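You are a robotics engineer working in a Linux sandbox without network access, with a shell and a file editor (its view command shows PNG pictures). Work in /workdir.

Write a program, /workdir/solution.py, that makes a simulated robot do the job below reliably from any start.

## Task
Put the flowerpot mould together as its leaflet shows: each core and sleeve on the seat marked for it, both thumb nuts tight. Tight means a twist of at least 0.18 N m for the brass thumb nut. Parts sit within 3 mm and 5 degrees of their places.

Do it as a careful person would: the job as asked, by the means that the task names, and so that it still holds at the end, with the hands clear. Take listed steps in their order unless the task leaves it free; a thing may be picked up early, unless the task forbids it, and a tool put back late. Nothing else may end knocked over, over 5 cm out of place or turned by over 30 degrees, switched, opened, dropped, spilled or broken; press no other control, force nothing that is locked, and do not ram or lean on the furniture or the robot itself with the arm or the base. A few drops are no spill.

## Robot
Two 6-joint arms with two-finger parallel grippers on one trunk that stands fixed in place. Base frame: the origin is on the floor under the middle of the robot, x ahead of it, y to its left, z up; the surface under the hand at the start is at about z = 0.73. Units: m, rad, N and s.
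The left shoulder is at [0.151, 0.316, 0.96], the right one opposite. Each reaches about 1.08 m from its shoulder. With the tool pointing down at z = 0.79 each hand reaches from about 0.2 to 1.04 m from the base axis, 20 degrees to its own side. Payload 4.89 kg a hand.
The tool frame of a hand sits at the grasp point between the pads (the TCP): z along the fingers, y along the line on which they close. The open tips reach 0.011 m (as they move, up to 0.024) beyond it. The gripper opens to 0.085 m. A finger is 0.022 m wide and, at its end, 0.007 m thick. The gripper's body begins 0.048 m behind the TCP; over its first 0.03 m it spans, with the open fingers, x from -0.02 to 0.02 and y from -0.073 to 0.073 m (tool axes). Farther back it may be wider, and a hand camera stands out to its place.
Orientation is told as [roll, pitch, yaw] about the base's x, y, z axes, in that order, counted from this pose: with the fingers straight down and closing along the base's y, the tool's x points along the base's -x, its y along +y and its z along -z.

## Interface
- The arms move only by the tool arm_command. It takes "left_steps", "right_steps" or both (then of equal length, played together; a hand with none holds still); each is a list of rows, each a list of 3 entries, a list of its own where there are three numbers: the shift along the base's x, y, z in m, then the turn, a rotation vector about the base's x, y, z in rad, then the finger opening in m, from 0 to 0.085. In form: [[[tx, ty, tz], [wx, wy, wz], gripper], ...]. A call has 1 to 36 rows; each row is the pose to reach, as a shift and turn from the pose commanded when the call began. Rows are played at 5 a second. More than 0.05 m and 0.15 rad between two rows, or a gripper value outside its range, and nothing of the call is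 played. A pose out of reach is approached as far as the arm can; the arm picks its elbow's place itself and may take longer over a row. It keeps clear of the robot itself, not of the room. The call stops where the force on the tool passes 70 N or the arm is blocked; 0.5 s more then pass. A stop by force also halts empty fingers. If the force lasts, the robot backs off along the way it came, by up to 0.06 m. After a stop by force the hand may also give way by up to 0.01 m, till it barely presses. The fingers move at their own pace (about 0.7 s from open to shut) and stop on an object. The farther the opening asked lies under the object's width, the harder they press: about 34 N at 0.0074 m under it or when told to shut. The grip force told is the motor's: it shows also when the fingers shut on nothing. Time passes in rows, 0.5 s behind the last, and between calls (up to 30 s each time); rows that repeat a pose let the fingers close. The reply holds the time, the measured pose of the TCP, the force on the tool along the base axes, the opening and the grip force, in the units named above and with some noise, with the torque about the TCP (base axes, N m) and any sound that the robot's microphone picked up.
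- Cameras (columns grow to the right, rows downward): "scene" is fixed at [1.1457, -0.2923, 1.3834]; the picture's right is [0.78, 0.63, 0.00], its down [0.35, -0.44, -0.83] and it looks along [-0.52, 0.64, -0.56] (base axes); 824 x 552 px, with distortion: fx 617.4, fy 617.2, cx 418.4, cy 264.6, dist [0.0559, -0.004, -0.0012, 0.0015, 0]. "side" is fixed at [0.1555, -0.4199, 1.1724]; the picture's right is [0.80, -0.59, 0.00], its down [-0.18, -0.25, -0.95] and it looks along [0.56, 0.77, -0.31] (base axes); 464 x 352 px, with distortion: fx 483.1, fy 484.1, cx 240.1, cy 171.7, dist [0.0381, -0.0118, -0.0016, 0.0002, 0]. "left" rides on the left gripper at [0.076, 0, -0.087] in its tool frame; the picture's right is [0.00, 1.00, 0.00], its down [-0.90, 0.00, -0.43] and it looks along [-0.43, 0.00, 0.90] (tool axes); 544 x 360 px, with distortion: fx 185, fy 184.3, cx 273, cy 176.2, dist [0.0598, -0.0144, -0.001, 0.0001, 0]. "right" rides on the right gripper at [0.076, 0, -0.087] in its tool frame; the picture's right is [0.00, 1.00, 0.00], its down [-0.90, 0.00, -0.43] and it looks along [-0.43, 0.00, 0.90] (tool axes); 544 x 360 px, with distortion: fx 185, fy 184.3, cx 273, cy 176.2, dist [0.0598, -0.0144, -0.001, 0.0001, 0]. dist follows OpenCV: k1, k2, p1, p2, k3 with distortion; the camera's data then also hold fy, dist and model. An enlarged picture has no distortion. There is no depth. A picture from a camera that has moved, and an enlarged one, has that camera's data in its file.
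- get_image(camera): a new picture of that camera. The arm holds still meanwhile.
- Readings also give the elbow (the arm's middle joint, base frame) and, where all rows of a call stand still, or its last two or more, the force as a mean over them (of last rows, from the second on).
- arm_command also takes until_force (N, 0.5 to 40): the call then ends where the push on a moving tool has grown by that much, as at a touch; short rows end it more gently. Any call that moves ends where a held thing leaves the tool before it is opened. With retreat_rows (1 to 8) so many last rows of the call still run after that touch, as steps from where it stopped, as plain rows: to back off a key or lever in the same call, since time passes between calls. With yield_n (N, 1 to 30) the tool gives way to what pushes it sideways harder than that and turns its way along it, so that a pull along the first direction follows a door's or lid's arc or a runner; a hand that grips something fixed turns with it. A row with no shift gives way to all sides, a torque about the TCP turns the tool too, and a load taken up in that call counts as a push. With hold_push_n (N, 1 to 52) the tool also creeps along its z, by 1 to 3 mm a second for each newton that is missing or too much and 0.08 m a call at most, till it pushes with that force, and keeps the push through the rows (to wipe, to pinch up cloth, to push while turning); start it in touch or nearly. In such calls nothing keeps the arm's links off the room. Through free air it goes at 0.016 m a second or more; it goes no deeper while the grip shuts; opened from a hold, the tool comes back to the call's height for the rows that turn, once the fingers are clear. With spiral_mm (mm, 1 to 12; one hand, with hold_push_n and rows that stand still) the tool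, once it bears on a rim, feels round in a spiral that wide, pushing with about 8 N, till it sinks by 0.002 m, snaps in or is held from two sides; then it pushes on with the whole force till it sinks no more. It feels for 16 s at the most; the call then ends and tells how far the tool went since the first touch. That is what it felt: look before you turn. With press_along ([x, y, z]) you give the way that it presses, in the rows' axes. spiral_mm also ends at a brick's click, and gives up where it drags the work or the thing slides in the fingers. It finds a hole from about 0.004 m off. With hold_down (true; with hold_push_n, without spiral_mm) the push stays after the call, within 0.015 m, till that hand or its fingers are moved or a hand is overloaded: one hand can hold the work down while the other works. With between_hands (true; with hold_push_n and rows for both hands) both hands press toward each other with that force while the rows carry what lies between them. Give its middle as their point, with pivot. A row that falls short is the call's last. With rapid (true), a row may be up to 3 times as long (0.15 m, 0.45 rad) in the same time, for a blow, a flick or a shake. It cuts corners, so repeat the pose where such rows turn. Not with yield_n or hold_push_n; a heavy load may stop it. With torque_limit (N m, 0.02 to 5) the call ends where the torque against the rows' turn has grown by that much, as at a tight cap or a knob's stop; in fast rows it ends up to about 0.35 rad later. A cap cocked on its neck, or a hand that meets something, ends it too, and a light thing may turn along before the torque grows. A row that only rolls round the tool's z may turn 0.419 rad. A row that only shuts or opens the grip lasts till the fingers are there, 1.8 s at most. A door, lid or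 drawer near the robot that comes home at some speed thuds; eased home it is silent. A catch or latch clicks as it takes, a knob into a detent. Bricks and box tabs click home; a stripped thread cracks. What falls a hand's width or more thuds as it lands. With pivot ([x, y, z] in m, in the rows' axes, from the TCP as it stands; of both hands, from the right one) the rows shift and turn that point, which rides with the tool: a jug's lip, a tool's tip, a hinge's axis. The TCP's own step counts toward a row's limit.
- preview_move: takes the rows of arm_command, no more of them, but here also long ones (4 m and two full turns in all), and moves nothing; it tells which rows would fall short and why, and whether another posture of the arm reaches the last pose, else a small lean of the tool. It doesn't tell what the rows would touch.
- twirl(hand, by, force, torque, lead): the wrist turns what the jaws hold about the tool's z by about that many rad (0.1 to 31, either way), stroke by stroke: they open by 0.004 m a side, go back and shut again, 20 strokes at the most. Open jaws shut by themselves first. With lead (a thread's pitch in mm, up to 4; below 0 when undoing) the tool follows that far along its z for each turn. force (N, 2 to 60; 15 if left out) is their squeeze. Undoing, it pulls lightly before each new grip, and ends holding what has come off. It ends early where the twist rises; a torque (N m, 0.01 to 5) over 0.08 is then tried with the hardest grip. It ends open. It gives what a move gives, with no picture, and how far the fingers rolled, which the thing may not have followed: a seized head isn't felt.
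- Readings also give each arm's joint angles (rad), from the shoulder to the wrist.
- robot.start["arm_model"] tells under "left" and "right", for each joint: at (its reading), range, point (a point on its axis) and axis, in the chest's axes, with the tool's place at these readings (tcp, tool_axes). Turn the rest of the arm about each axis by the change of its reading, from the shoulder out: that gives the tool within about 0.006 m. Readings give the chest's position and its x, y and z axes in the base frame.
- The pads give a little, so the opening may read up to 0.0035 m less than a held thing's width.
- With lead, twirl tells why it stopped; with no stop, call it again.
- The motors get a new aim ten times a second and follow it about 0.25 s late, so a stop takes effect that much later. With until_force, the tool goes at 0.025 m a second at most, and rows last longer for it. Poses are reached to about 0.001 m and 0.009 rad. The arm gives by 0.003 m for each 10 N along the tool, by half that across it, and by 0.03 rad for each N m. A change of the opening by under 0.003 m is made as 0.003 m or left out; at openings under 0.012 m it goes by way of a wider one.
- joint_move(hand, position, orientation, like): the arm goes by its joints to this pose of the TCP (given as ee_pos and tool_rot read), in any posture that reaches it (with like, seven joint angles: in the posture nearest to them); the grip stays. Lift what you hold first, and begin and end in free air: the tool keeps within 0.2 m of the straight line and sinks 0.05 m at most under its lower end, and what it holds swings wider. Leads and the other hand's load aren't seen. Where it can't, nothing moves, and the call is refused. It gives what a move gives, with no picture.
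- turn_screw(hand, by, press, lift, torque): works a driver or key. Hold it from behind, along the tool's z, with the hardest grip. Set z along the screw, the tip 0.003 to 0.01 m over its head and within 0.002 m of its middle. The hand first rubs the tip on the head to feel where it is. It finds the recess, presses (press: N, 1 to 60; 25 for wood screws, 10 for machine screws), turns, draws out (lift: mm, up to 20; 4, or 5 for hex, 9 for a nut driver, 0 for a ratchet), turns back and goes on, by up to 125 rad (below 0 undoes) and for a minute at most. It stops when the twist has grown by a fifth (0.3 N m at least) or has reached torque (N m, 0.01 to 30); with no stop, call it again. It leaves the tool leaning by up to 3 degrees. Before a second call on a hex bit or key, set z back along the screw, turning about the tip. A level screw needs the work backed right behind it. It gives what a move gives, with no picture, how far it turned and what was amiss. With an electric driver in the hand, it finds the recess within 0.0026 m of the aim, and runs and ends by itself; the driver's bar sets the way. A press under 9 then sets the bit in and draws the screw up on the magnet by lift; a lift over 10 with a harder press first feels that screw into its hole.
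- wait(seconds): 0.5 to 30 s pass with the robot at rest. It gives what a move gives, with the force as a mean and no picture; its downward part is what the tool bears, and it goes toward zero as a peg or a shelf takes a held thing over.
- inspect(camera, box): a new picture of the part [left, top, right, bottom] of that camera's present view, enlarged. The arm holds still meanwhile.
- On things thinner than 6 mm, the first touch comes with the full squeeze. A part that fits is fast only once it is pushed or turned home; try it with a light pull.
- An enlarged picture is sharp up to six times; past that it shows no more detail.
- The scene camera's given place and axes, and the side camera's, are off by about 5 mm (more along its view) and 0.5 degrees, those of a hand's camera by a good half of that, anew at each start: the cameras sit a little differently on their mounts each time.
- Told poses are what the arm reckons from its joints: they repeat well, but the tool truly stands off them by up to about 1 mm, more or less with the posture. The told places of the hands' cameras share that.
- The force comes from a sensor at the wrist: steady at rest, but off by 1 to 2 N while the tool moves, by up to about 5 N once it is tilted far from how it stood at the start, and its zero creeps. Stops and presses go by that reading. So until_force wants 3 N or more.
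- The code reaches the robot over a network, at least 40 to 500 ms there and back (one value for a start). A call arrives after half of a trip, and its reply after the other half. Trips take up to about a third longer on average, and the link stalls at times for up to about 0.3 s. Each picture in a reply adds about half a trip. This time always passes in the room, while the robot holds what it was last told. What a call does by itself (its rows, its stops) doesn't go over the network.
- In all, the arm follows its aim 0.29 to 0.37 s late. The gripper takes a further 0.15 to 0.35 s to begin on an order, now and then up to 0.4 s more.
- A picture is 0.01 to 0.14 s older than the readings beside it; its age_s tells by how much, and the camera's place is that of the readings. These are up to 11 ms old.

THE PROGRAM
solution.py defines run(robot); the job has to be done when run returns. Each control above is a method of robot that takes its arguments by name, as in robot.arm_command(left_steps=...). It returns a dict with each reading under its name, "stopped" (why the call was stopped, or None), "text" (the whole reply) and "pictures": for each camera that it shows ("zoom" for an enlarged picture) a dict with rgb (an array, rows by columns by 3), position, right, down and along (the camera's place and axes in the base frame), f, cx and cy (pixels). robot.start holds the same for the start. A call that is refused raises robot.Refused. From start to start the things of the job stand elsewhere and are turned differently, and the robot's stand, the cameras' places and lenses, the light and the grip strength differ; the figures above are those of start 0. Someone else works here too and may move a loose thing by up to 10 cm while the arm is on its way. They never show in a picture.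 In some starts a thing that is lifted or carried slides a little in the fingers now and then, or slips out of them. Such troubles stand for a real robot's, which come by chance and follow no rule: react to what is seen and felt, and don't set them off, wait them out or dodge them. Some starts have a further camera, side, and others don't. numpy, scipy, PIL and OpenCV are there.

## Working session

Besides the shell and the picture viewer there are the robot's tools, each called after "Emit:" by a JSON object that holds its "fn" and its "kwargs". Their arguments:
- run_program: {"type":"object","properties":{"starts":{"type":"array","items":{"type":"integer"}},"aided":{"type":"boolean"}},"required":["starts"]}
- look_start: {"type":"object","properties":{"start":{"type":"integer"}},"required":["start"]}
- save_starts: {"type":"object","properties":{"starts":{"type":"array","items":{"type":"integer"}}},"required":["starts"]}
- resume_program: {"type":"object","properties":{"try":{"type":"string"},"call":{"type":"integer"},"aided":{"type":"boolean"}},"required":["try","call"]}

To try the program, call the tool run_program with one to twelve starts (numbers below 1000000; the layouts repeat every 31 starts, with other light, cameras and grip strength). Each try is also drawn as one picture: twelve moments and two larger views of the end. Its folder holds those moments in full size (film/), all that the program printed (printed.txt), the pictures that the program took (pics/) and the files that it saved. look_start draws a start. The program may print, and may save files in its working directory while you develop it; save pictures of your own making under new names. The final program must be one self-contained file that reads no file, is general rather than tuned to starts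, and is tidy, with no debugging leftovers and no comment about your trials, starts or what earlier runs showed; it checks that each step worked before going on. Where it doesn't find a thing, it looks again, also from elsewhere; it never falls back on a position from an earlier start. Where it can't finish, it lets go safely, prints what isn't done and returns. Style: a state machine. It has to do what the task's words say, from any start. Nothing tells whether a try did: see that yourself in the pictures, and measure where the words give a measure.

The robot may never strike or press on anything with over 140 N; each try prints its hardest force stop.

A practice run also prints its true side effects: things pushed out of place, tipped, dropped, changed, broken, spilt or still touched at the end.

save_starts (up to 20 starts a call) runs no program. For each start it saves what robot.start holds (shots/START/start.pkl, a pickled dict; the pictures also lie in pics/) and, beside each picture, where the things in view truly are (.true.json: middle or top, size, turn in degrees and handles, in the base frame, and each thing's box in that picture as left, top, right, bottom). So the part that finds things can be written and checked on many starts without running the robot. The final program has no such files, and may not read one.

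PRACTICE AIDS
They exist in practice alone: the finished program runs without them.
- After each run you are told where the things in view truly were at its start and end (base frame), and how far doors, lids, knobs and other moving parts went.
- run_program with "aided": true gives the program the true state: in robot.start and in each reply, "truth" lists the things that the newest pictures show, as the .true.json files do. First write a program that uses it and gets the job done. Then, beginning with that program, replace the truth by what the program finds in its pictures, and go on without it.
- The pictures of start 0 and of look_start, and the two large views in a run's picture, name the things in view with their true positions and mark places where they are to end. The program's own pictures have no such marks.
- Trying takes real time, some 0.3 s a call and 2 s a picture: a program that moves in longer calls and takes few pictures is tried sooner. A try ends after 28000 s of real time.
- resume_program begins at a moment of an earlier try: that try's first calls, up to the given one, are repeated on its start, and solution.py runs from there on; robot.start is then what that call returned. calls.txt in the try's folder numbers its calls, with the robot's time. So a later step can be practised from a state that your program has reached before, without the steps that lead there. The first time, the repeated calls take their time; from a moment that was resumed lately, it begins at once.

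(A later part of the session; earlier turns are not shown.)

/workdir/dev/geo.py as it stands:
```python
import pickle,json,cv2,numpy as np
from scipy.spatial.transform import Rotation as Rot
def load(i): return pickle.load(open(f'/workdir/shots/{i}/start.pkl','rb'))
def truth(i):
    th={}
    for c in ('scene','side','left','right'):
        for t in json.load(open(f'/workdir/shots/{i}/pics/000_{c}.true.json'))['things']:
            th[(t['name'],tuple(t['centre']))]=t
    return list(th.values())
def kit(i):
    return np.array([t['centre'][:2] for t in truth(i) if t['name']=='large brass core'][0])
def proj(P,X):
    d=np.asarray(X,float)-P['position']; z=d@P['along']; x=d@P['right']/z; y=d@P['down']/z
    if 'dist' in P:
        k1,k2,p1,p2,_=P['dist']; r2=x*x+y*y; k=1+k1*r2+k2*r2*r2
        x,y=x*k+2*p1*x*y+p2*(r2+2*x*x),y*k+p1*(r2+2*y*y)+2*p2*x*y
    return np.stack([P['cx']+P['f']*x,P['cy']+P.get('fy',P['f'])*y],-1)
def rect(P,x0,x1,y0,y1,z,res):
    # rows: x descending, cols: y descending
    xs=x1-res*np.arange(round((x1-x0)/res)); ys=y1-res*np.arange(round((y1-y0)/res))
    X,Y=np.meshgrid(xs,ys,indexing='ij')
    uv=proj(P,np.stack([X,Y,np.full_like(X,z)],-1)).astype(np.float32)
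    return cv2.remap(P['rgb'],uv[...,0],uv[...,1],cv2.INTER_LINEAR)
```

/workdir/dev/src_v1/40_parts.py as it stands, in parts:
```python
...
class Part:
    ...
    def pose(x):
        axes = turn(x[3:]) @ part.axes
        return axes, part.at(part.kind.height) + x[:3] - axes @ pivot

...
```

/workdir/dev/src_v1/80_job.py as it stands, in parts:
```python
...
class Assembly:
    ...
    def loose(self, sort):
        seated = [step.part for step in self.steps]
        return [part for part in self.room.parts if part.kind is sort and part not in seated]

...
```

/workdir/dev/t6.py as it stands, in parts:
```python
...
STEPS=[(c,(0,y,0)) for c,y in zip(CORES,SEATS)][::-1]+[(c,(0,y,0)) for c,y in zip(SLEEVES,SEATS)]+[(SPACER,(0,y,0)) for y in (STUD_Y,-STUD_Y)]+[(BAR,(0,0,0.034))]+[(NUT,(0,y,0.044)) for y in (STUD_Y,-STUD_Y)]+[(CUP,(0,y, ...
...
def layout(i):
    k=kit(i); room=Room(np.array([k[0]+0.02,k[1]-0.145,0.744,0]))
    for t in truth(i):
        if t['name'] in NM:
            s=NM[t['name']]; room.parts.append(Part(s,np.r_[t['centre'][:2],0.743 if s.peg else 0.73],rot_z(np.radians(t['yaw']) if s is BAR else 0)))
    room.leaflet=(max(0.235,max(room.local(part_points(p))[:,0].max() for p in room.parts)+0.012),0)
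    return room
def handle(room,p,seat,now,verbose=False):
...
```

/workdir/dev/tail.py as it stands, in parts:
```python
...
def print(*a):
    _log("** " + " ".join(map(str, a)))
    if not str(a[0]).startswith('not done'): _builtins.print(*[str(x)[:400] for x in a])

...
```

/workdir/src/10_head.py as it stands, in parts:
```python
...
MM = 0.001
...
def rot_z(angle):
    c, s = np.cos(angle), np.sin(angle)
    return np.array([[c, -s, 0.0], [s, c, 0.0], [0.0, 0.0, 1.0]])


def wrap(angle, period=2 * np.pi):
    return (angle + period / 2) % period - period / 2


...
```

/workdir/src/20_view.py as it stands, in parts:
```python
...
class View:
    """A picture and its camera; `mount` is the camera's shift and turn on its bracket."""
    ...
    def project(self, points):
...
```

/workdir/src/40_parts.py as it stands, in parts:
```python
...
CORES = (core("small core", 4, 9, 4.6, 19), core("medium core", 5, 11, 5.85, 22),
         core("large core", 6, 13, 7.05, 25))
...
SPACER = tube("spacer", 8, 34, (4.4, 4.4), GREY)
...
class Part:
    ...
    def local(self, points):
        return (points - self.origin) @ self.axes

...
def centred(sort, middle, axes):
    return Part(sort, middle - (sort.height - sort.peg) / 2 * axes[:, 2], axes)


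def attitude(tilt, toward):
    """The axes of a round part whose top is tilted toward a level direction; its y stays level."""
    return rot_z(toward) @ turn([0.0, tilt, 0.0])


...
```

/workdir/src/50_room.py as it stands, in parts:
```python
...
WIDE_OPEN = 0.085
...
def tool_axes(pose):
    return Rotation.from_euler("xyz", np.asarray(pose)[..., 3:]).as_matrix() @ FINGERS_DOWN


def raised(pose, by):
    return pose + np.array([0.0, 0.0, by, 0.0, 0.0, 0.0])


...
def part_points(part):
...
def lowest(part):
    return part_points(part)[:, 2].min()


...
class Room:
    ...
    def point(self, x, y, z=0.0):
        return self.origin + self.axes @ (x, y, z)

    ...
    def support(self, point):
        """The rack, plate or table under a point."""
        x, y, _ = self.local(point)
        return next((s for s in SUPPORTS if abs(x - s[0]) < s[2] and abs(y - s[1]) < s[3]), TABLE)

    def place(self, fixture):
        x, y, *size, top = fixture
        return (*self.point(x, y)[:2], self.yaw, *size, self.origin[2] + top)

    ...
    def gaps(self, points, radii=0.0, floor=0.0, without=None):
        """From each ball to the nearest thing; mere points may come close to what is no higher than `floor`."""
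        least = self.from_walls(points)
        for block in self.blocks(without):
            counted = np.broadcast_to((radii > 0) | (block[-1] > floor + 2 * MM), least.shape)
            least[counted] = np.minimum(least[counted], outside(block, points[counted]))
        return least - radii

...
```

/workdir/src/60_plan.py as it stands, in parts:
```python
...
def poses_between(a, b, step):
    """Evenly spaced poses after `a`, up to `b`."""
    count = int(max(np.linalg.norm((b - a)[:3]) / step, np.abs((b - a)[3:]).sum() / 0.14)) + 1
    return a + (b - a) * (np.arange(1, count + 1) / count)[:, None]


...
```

```bash
cd /workdir/dev && cat > t9.py <<'E'
from t6 import *
rng=np.random.default_rng(int(sys.argv[1]))
for n in range(int(sys.argv[2])):
    i=rng.integers(31); room=layout(i); loose=list(room.parts); k=rng.choice([0,1,2,3,4,5,6,7,9,10,11,12,13])
    for s,seat in STEPS[:k]:
        p=next(p for p in loose if p.kind is s); loose.remove(p); p.origin=room.point(*seat); p.axes=rot_z(np.pi/2)
    s,seat=STEPS[k]; p=next(p for p in loose if p.kind is s); room.parts.remove(p)
    tilt=rng.choice([s.lying_tilt,np.pi],p=[0.7,0.3]) if s is not SPACER else np.pi/2
    if s in CORES: tilt=s.lying_tilt
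    while True:
        xy=p.origin+rng.uniform()*(room.point(*seat)-p.origin)+rng.normal(0,0.04,3)
        q=centred(s,xy,attitude(tilt,rng.uniform(-3.14,3.14))); top=room.place(room.support(q.middle))[-1]
        q.origin[2]+=top-lowest(q)
        if room.gaps(part_points(q),floor=top).min()>0 and room.local(q.middle)[0]>-0.29: break
    room.parts.append(q); t0=time.time()
    out,ok,_=handle(room,q,room.point(*seat),np.array([0.6,0.3,0.9,0,0,0]),True)
    print('ok ' if ok else 'BAD',i,s.name[:8],round(np.degrees(tilt)),(room.local(q.middle)*1000).round().astype(int),'|',' , '.join(o.split(' n')[0] for o in out),round(time.time()-t0),flush=True)
E
(timeout 500 python3 t9.py 1 30 > a.out 2>&1 &); timeout 500 python3 t9.py 2 30 > b.out 2>&1; sleep 30; cat a.out b.out | cut -c1-220
```

```text
ok  14 spacer 90 [-103  -15   -6] | l0.00>0.00 g41 c0.2 R1.6 , l1.09>-0.48 g10 c1.1 5
BAD 30 medium c 107 [ 84 206  -3] | NONE t9 9
ok  11 spacer 90 [  38 -105   -6] | l1.01>-0.56 g5 c0.2 2
ok  14 thumb nu 180 [69 91 -7] | l1.09>-0.48 g8 c0.2 R1.6 , l1.09>-0.48 g10 c0.0 R0.0 , l0.00>0.00 g27 c0.0 2
ok  30 thumb nu 90 [-106  -22   -1] | l-0.56>1.01 g19 c0.1 R0.0 , l0.00>0.00 g33 c0.0 1
ok  9 spacer 90 [55 12 -6] | l1.09>-0.48 g6 c1.5 3
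ok  30 yellow s 90 [-28  90  15] | l0.17>0.17 g14 c0.9 R1.6 E , l0.92>-0.65 g31 c0.6 10
ok  14 pouring  180 [41  2 -2] | l1.01>-0.56 g7 c0.3 R1.6 , l1.01>-0.56 g15 c0.1 1
ok  23 red slee 90 [ -66 -182    3] | l0.00>0.00 g7 c0.2 R1.6 , l0.92>-0.65 g26 c0.5 4
ok  18 medium c 107 [ 60 102  -3] | l0.00>0.00 g3 c0.5 R1.9 , l1.09>-0.77 g10 c0.3 R0.0 , l0.00>0.00 g24 c0.0 6
BAD 23 pouring  90 [  39 -117   -5] | NONE t8 8
BAD 23 medium c 107 [71 43 -3] | l0.00>0.00 g3 c0.5 R1.9 , NOROUTE hover 6
ok  21 thumb nu 90 [211  -8  -1] | l0.00>0.00 g12 c0.6 R1.6 E , l0.92>-0.65 g16 c0.2 R0.0 , l0.00>0.00 g40 c0.0 4
BAD 5 red slee 90 [22  6 17] | NONE t11 11
ok  29 yellow s 180 [117 -24   3] | l-0.48>1.09 g7 c1.4 R1.6 , l0.92>-0.65 g31 c0.5 12
ok  19 pouring  90 [-64 -92  -5] | l-0.08>-0.08 g10 c0.3 R1.6 , l1.09>-0.48 g11 c0.0 1
ok  16 red slee 90 [37 90  3] | l-0.08>-0.08 g5 c0.9 R1.6 E , l0.92>-0.65 g19 c0.5 20
ok  26 thumb nu 90 [116 117  -1] | l0.67>0.67 g3 c0.3 R1.6 E , l-0.56>1.01 g17 c0.3 R0.0 , l0.00>0.00 g21 c0.0 10
ok  24 yellow s 180 [ 0 38 17] | l-0.56>1.01 g10 c0.7 R1.6 , l0.92>-0.65 g13 c0.5 10
ok  13 pouring  90 [-32 -90   9] | l-0.08>-0.08 g7 c0.3 R1.6 E , l1.09>-0.48 g11 c0.0 3
ok  29 thumb nu 90 [-69 -50  -1] | l0.00>0.00 g23 c0.1 R1.6 E , l1.09>-0.48 g10 c0.0 R0.0 , l0.00>0.00 g21 c0.0 2
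ok  16 large co 107 [-21  64  12] | l0.00>0.00 g9 c0.8 R1.9 , l1.09>-0.77 g8 c0.9 R0.0 , l0.00>0.00 g20 c0.0 2
ok  28 small co 108 [-22 148   8] | l0.25>0.25 g3 c0.7 R1.9 E , l1.09>-0.79 g8 c0.5 R0.0 , l0.00>0.00 g24 c0.0 6
ok  8 pouring  180 [-51 -61  -2] | l-0.56>1.01 g10 c0.6 R1.6 , l1.09>-0.48 g11 c0.0 2
ok  20 red slee 90 [-85   4   3] | l0.00>0.00 g12 c0.2 R1.6 E , l0.92>-0.65 g33 c0.6 4
ok  25 thumb nu 90 [75 16 -1] | l0.25>0.25 g7 c0.2 R1.6 , l-0.56>1.01 g33 c0.3 R0.0 , l0.00>0.00 g21 c0.0 2
ok  7 blue sle 90 [-149   22    5] | l-0.48>1.09 g3 c0.1 R0.0 , l0.00>0.00 g42 c0.0 1
ok  4 red slee 90 [ 141 -227    3] | l0.92>-0.65 g9 c0.1 0
ok  15 thumb nu 90 [ 65 -38  -1] | l0.00>0.00 g9 c0.4 R1.6 , l-0.56>1.01 g33 c0.4 R0.0 , l0.00>0.00 g21 c0.0 1
ok  2 red slee 180 [ 69 -18   3] | l0.84>-0.73 g18 c0.8 R1.6 , l1.01>-0.56 g16 c0.0 1
ok  25 yellow s 90 [-61 103   1] | l0.00>0.00 g3 c0.3 R1.6 , l0.92>-0.65 g11 c0.6 7
ok  27 large co 107 [ 16 130  11] | l-0.32>-0.32 g8 c0.9 R1.9 E , l1.09>-0.77 g10 c0.4 R0.0 , l0.00>0.00 g21 c0.0 7
ok  18 thumb nu 90 [93 -2 -1] | l0.00>0.00 g23 c0.3 R1.6 , l1.09>-0.48 g10 c0.0 R0.0 , l0.00>0.00 g37 c0.0 2
ok  13 spacer 90 [  -8 -111   -6] | l-0.16>-0.16 g3 c0.6 R1.6 E , l0.84>-0.73 g14 c0.1 9
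ok  1 small co 108 [75 84 -5] | l0.00>0.00 g7 c1.0 R1.9 , l1.09>-0.79 g8 c0.4 R0.0 , l0.00>0.00 g23 c0.0 3
ok  13 blue sle 180 [-106  -22    3] | l0.92>-0.65 g15 c0.2 R1.6 , l1.09>-0.48 g13 c0.2 4
ok  8 blue sle 90 [ 85 -46   5] | l0.92>-0.65 g12 c0.2 0
ok  27 thumb nu 90 [-132  135   -1] | l1.09>-0.48 g10 c0.4 R0.0 , l0.00>0.00 g20 c0.0 1
ok  14 large co 107 [-45  90  -2] | l0.17>0.17 g4 c0.4 R1.9 E , l1.09>-0.77 g10 c0.1 R0.0 , l0.00>0.00 g21 c0.1 9
ok  0 yellow s 180 [ 34 137  16] | l0.92>-0.65 g20 c0.9 R1.6 , l0.92>-0.65 g18 c0.5 14
ok  21 large co 107 [-49  73  -2] | l-0.40>-0.40 g3 c0.5 R1.9 E , l1.09>-0.77 g10 c0.3 R0.0 , l0.00>0.00 g48 c0.0 10
ok  7 large co 107 [23 31 12] | l-0.80>1.06 g16 c0.9 R0.0 , l0.00>0.00 g20 c0.0 1
ok  15 blue sle 180 [202 135   3] | l0.84>-0.73 g8 c1.1 R1.6 , l1.09>-0.48 g14 c0.1 9
ok  5 spacer 90 [-66  53  -6] | l-0.48>1.09 g3 c0.4 R0.0 , l0.00>0.00 g27 c0.0 3
ok  13 thumb nu 90 [-75 -12  -1] | l0.00>0.00 g22 c0.2 R1.6 , l1.09>-0.48 g10 c0.0 R0.0 , l0.00>0.00 g33 c0.0 2
BAD 24 yellow s 90 [-28  26  15] | NONE t12 12
ok  5 spacer 90 [-87  10  -6] | l-0.48>1.09 g38 c0.2 R0.0 , l0.00>0.00 g27 c0.0 3
ok  22 thumb nu 90 [-40 183  -1] | l-0.56>-0.56 g3 c0.5 R1.6 E , l1.09>-0.48 g10 c0.3 R0.0 , l0.00>0.00 g30 c0.0 11
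ok  28 yellow s 180 [54 71  3] | l0.92>-0.65 g10 c0.9 R1.6 , l0.92>-0.65 g18 c0.5 3
ok  8 spacer 90 [-53  13  -6] | l-0.72>0.85 g6 c0.4 2
ok  18 blue sle 90 [198  20   5] | l0.00>0.00 g9 c1.2 R1.6 , l1.09>-0.48 g10 c0.1 14
ok  26 pouring  90 [   2 -132    8] | l1.01>-0.56 g18 c0.1 0
ok  30 yellow s 90 [  3 129  14] | l0.92>-0.65 g3 c0.5 1
ok  16 blue sle 90 [ 84 -69   5] | l-0.64>0.93 g3 c0.0 1
ok  19 red slee 90 [ 157 -210    3] | l0.84>-0.73 g13 c0.6 2
ok  17 red slee 180 [-89  98   3] | l0.92>-0.65 g12 c0.3 R1.6 , l0.92>-0.65 g18 c0.4 7
ok  13 pouring  90 [60 14 -5] | l0.00>0.00 g9 c0.6 R1.6 E , l1.01>-0.56 g20 c0.4 3
ok  4 red slee 90 [ 96 -60   3] | l-0.56>1.01 g4 c0.8 R0.0 , l0.00>0.00 g11 c0.0 2
ok  0 red slee 90 [-111  -32    3] | l0.84>-0.73 g3 c0.9 1
ok  10 thumb nu 90 [167 196  -1] | l0.76>0.76 g15 c1.3 R1.6 , l-0.56>1.01 g17 c0.1 R0.0 , l0.00>0.00 g58 c0.1 11
```

```bash
cd /workdir && cat > src/70_hand.py <<'E'


# ---------------------------------------------------------------- the hand

SQUEEZE = 0.008                  # asked opening under a part's width, for the full grip
THREAD_LEAD = 1.0                # mm


class Trouble(Exception):
    """Something that did not go as planned."""


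class Hand:
    """The left hand: its last readings, its moves and its camera."""

    def __init__(self, robot):
        self.robot = robot
        self.note(robot.start)
        self.asked = WIDE_OPEN
        self.mount = np.zeros(6)
        self.middles = []                    # where held parts were seen along the line of closing
        self.first_picture, self.first_pose = robot.start["pictures"]["left"], self.pose

    @property
    def middle(self):
        return float(np.median(self.middles)) if self.middles else 0.0

    def note(self, reply):
        roll, lean, yaw = reply["left_tool_rot"]
        joints = reply["left_joint angles"]
        unwound = joints[-1] - joints[0]
        self.pose = np.array([*reply["left_ee_pos"], roll, lean, unwound + wrap(yaw - unwound)])
        self.aim = self.pose                 # what the arm is taken to be commanded to
        self.opening = reply["left_opening"]
        self.stopped = reply["stopped"]

    def holds(self, width):
        return abs(self.opening - width + 1.5 * MM) < 3 * MM

    def follow(self, poses, **options):
        """Plays poses; tells whether it got through without a stop."""
        for first in range(0, len(poses), 30):
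            piece = poses[first:first + 30]
            turns = Rotation.from_matrix(tool_axes(piece) @ tool_axes(self.aim).T).as_rotvec()
            rows = [[shift.tolist(), spin.tolist(), self.asked]
                    for shift, spin in zip(piece[:, :3] - self.aim[:3], turns)]
            self.note(self.robot.arm_command(left_steps=rows + rows[-1:], **options))
            if self.stopped:
                return False
            miss = np.abs(self.pose - piece[-1])
            if miss[:3].max() < 1.5 * MM and miss[3:].max() < 0.012:
                self.aim = piece[-1]
        return True

    def travel(self, poses):
        """A way through free air, which has to arrive."""
        if not self.follow(poses):
            raise Trouble(self.stopped)
        if len(poses) and np.linalg.norm((self.pose - poses[-1])[:3]) > 0.008:
            raise Trouble("the arm fell short")

    def move(self, goal, step=0.04):
        if np.abs(goal - self.aim).max() > 0.2 * MM:
            self.travel(poses_between(self.aim, goal, step))

    def settle(self, goal):
        """Goes to a pose and works off the joints' stickiness."""
        self.move(goal)
        for _ in range(4):
            miss = self.pose - goal
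            if np.hypot(*miss[:2]) < 0.3 * MM:
                break
            self.aim = self.aim + miss * (0.6, 0.6, 0.0, 0.0, 0.0, 0.0)
            self.travel(goal[None])

    def lower(self, goal, force, gently):
        """Goes down to a pose, slowly near the heights `gently` over it; tells whether something was touched."""
        heights = [self.aim[2] - goal[2]]
        while heights[-1] > 0:
            near = any(-2 * MM < heights[-1] - height < 6 * MM for height in gently)
            heights.append(max(heights[-1] - (1.2 * MM if near else 4 * MM), 0.0))
        return not self.follow(np.array([raised(goal, height) for height in heights]), until_force=force)

    def set_opening(self, opening):
        self.asked = float(np.clip(opening, 0.0, WIDE_OPEN))
        self.follow(self.aim[None])

    def feel_in(self):
        """Presses what it holds down and feels round for the way in."""
        self.note(self.robot.arm_command(left_steps=[[[0.0] * 3, [0.0] * 3, self.asked]] * 3, hold_push_n=10,
                                         spiral_mm=3, press_along=[0.0, 0.0, -1.0]))

    def screw(self, torque):
        """Turns a nut down, some three turns at a go; tells whether the twist rose to `torque`."""
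        self.note(self.robot.twirl(hand="left", by=31, force=20, torque=torque, lead=THREAD_LEAD))
        return "torque" in (self.stopped or "")

    def look(self, points):
        """An enlarged picture that just holds the points."""
        first = self.first_picture
        carried = tool_axes(self.pose) @ tool_axes(self.first_pose).T
        camera = {key: carried @ first[key] for key in ("right", "down", "along")}
        camera["position"] = self.pose[:3] + carried @ (first["position"] - self.first_pose[:3])
        pixels = View({**first, **camera}, self.mount).project(points)
        low, high, size = pixels.min(0), pixels.max(0), np.array(first["rgb"].shape[1::-1])
        half = size / 2 * np.clip(np.max((high - low) / size), 1 / 6, 1)
        middle = np.clip((low + high) / 2, half, size - half)
        box = np.round(np.append(middle - half, middle + half)).astype(int).tolist()
        return View(self.robot.inspect(camera="left", box=box)["pictures"]["zoom"], self.mount)
E
python3 - <<'E'
import pickle,glob
for d in ('011_start5','011_start0','011_start3'):
    log=pickle.load(open(f'/workdir/runs/{d}/rec.pkl','rb'))
    for i,(n,kw,r) in enumerate(log):
        if n=='twirl': print(d,i,{k:v for k,v in r.items() if k in('stopped','fingers rolled','strokes','left_opening','left_ft_torque','left_ee_pos','left_tool_rot','left_ft_force')}); t=r['text']
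print(t)
s=set()
for f in glob.glob('/workdir/runs/011*/rec.pkl'):
    for n,kw,r in pickle.load(open(f,'rb')):
        if r.get('stopped'): s.add((n,r['stopped'][:200]))
for x in s: print(x)
E
```

```text
011_start5 338 {'stopped': None, 'left_ee_pos': [0.5978, 0.434, 0.8197], 'left_tool_rot': [-0.014, -0.004, -2.44], 'left_ft_force': [0.3, 0.7, -0.6], 'left_ft_torque': [-0.11, 0.03, 0.0], 'left_opening': 0.0388, 'fingers rolled': 19.722, 'strokes': 7}
011_start5 339 {'stopped': None, 'left_ee_pos': [0.5978, 0.434, 0.8181], 'left_tool_rot': [-0.021, 0.0, -2.438], 'left_ft_force': [0.5, 0.5, 0.0], 'left_ft_torque': [-0.06, 0.05, 0.0], 'left_opening': 0.0384, 'fingers rolled': 15.708, 'strokes': 6}
011_start5 340 {'stopped': None, 'left_ee_pos': [0.5978, 0.4342, 0.8182], 'left_tool_rot': [0.0, 0.021, -0.129], 'left_ft_force': [0.6, 0.4, 0.0], 'left_ft_torque': [-0.05, 0.07, 0.0], 'left_opening': 0.0384, 'fingers rolled': 11.135, 'strokes': 8}
011_start5 341 {'stopped': 'the twist at the wrist rose to the torque asked for', 'left_ee_pos': [0.5978, 0.4342, 0.8183], 'left_tool_rot': [0.0, 0.021, -0.176], 'left_ft_force': [0.4, 0.2, -0.1], 'left_ft_torque': [-0.04, 0.05, 0.01], 'left_opening': 0.0384, 'fingers rolled': 0.0, 'strokes': 2}
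011_start5 416 {'stopped': None, 'left_ee_pos': [0.598, 0.2786, 0.8217], 'left_tool_rot': [0.007, 0.01, -2.611], 'left_ft_force': [0.7, 0.7, 0.0], 'left_ft_torque': [-0.07, 0.09, -0.01], 'left_opening': 0.0384, 'fingers rolled': 19.897, 'strokes': 7}
011_start5 417 {'stopped': None, 'left_ee_pos': [0.5986, 0.2791, 0.8197], 'left_tool_rot': [0.014, 0.004, -2.613], 'left_ft_force': [0.1, 0.1, 0.4], 'left_ft_torque': [-0.01, 0.0, 0.01], 'left_opening': 0.0384, 'fingers rolled': 15.708, 'strokes': 6}
011_start5 418 {'stopped': 'the twist at the wrist rose to the torque asked for', 'left_ee_pos': [0.5975, 0.2785, 0.8194], 'left_tool_rot': [0.004, -0.014, -0.868], 'left_ft_force': [0.6, 0.2, 0.4], 'left_ft_torque': [-0.01, 0.08, 0.01], 'left_opening': 0.0388, 'fingers rolled': 1.065, 'strokes': 3}
011_start3 323 {'stopped': None, 'left_ee_pos': [0.5983, 0.4334, 0.8209], 'left_tool_rot': [0.0, 0.011, -2.437], 'left_ft_force': [-0.2, -0.3, -1.1], 'left_ft_torque': [0.03, -0.01, 0.03], 'left_opening': 0.0384, 'fingers rolled': 19.722, 'strokes': 7}
011_start3 324 {'stopped': None, 'left_ee_pos': [0.598, 0.4336, 0.8199], 'left_tool_rot': [0.016, 0.018, -2.435], 'left_ft_force': [-1.2, 0.3, -0.2], 'left_ft_torque': [-0.04, -0.16, 0.02], 'left_opening': 0.0384, 'fingers rolled': 15.708, 'strokes': 6}
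011_start3 325 {'stopped': 'the twist at the wrist rose to the torque asked for', 'left_ee_pos': [0.5978, 0.4333, 0.8196], 'left_tool_rot': [0.016, -0.009, -0.995], 'left_ft_force': [-0.1, -0.4, 0.0], 'left_ft_torque': [0.03, -0.01, 0.02], 'left_opening': 0.0384, 'fingers rolled': 1.379, 'strokes': 3}
011_start3 375 {'stopped': None, 'left_ee_pos': [0.5991, 0.2775, 0.8194], 'left_tool_rot': [-0.016, -0.013, -2.62], 'left_ft_force': [-0.9, 0.1, 0.2], 'left_ft_torque': [-0.04, -0.12, 0.04], 'left_opening': 0.0384, 'fingers rolled': 19.897, 'strokes': 7}
011_start3 376 {'stopped': None, 'left_ee_pos': [0.5986, 0.277, 0.8182], 'left_tool_rot': [-0.021, -0.005, -2.614], 'left_ft_force': [-0.5, 0.3, -0.9], 'left_ft_torque': [-0.07, -0.05, 0.03], 'left_opening': 0.0384, 'fingers rolled': 15.708, 'strokes': 6}
011_start3 377 {'stopped': 'the twist at the wrist rose to the torque asked for', 'left_ee_pos': [0.5985, 0.277, 0.8184], 'left_tool_rot': [-0.003, 0.021, -0.967], 'left_ft_force': [-1.1, 0.6, -0.8], 'left_ft_torque': [-0.11, -0.14, 0.04], 'left_opening': 0.0384, 'fingers rolled': 1.379, 'strokes': 3}
time_s: 863.0
left_ee_pos: [0.5985, 0.277, 0.8184]
left_tool_rot: [-0.003, 0.021, -0.967]
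left_ft_force: [-1.1, 0.6, -0.8]
left_mean force: [-1.03, 0.81, -0.86]
left_ft_torque: [-0.11, -0.14, 0.04]
left_opening: 0.0384
left_gripper_force: 0.1
left_joint angles: [0.024, 0.428, 0.0, 1.958, 2.37, 1.587, -0.944]
left_elbow: [0.236, 0.4088, 1.3469]
right_ee_pos: [0.4499, -0.3499, 1.08]
right_tool_rot: [0.0, 0.0, 0.0]
right_ft_force: [-0.6, -0.3, -0.3]
right_mean force: [-0.43, -0.13, -0.3]
right_ft_torque: [0.01, -0.08, 0.0]
right_opening: 0.0853
right_gripper_force: 0.1
right_joint angles: [-0.168, -0.278, 0.0, 1.967, 1.689, 1.571, -0.168]
right_elbow: [-0.054, -0.394, 1.3691]
chest position: [-0.0, -0.0, 0.9602]
chest axes: [[1.0, 0.0, 0.0], [0.0, 1.0, 0.0], [0.0, 0.0, 1.0]]
fingers rolled: 1.379
strokes: 3
stopped: the twist at the wrist rose to the torque asked for
('arm_command', "stopped in row 15 (left hand): the force on the tool changed by as much as was asked; the commanded pose now lies on the row's line, as far along as the tool got")
('arm_command', "stopped in row 17 (left hand): the force on the tool changed by as much as was asked; the commanded pose now lies on the row's line, as far along as the tool got")
('arm_command', "stopped in row 11 (left hand): the force on the tool changed by as much as was asked; the commanded pose now lies on the row's line, as far along as the tool got")
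('arm_command', 'stopped in row 3 (left hand): the held thing left the tool; the commanded pose is now the measured one')
('arm_command', "stopped in row 7 (left hand): the force on the tool changed by as much as was asked; the commanded pose now lies on the row's line, as far along as the tool got")
('arm_command', 'stopped in row 4 (left hand): the held thing left the tool; the commanded pose is now the measured one')
('arm_command', "stopped in row 6 (left hand): the force on the tool changed by as much as was asked; the commanded pose now lies on the row's line, as far along as the tool got")
('arm_command', 'stopped in row 3 (left hand): it sank and bears again, or is held from two sides; the commanded pose is now the measured one')
('arm_command', "stopped in row 8 (left hand): the force on the tool changed by as much as was asked; the commanded pose now lies on the row's line, as far along as the tool got")
('arm_command', "stopped in row 14 (left hand): the force on the tool changed by as much as was asked; the commanded pose now lies on the row's line, as far along as the tool got")
('arm_command', 'stopped in row 15 (left hand): the held thing left the tool; the commanded pose is now the measured one')
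('arm_command', 'stopped in row 6 (left hand): the held thing left the tool; the commanded pose is now the measured one')
('twirl', 'the twist at the wrist rose to the torque asked for')
('arm_command', "stopped in row 9 (left hand): the force on the tool changed by as much as was asked; the commanded pose now lies on the row's line, as far along as the tool got")
('arm_command', "stopped in row 10 (left hand): the force on the tool changed by as much as was asked; the commanded pose now lies on the row's line, as far along as the tool got")
('arm_command', "stopped in row 13 (left hand): the force on the tool changed by as much as was asked; the commanded pose now lies on the row's line, as far along as the tool got")
('arm_command', "stopped in row 19 (left hand): the force on the tool changed by as much as was asked; the commanded pose now lies on the row's line, as far along as the tool got")
('arm_command', "stopped in row 12 (left hand): the force on the tool changed by as much as was asked; the commanded pose now lies on the row's line, as far along as the tool got")
('arm_command', "stopped in row 16 (left hand): the force on the tool changed by as much as was asked; the commanded pose now lies on the row's line, as far along as the tool got")
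('arm_command', "stopped in row 20 (left hand): the force on the tool changed by as much as was asked; the commanded pose now lies on the row's line, as far along as the tool got")
```

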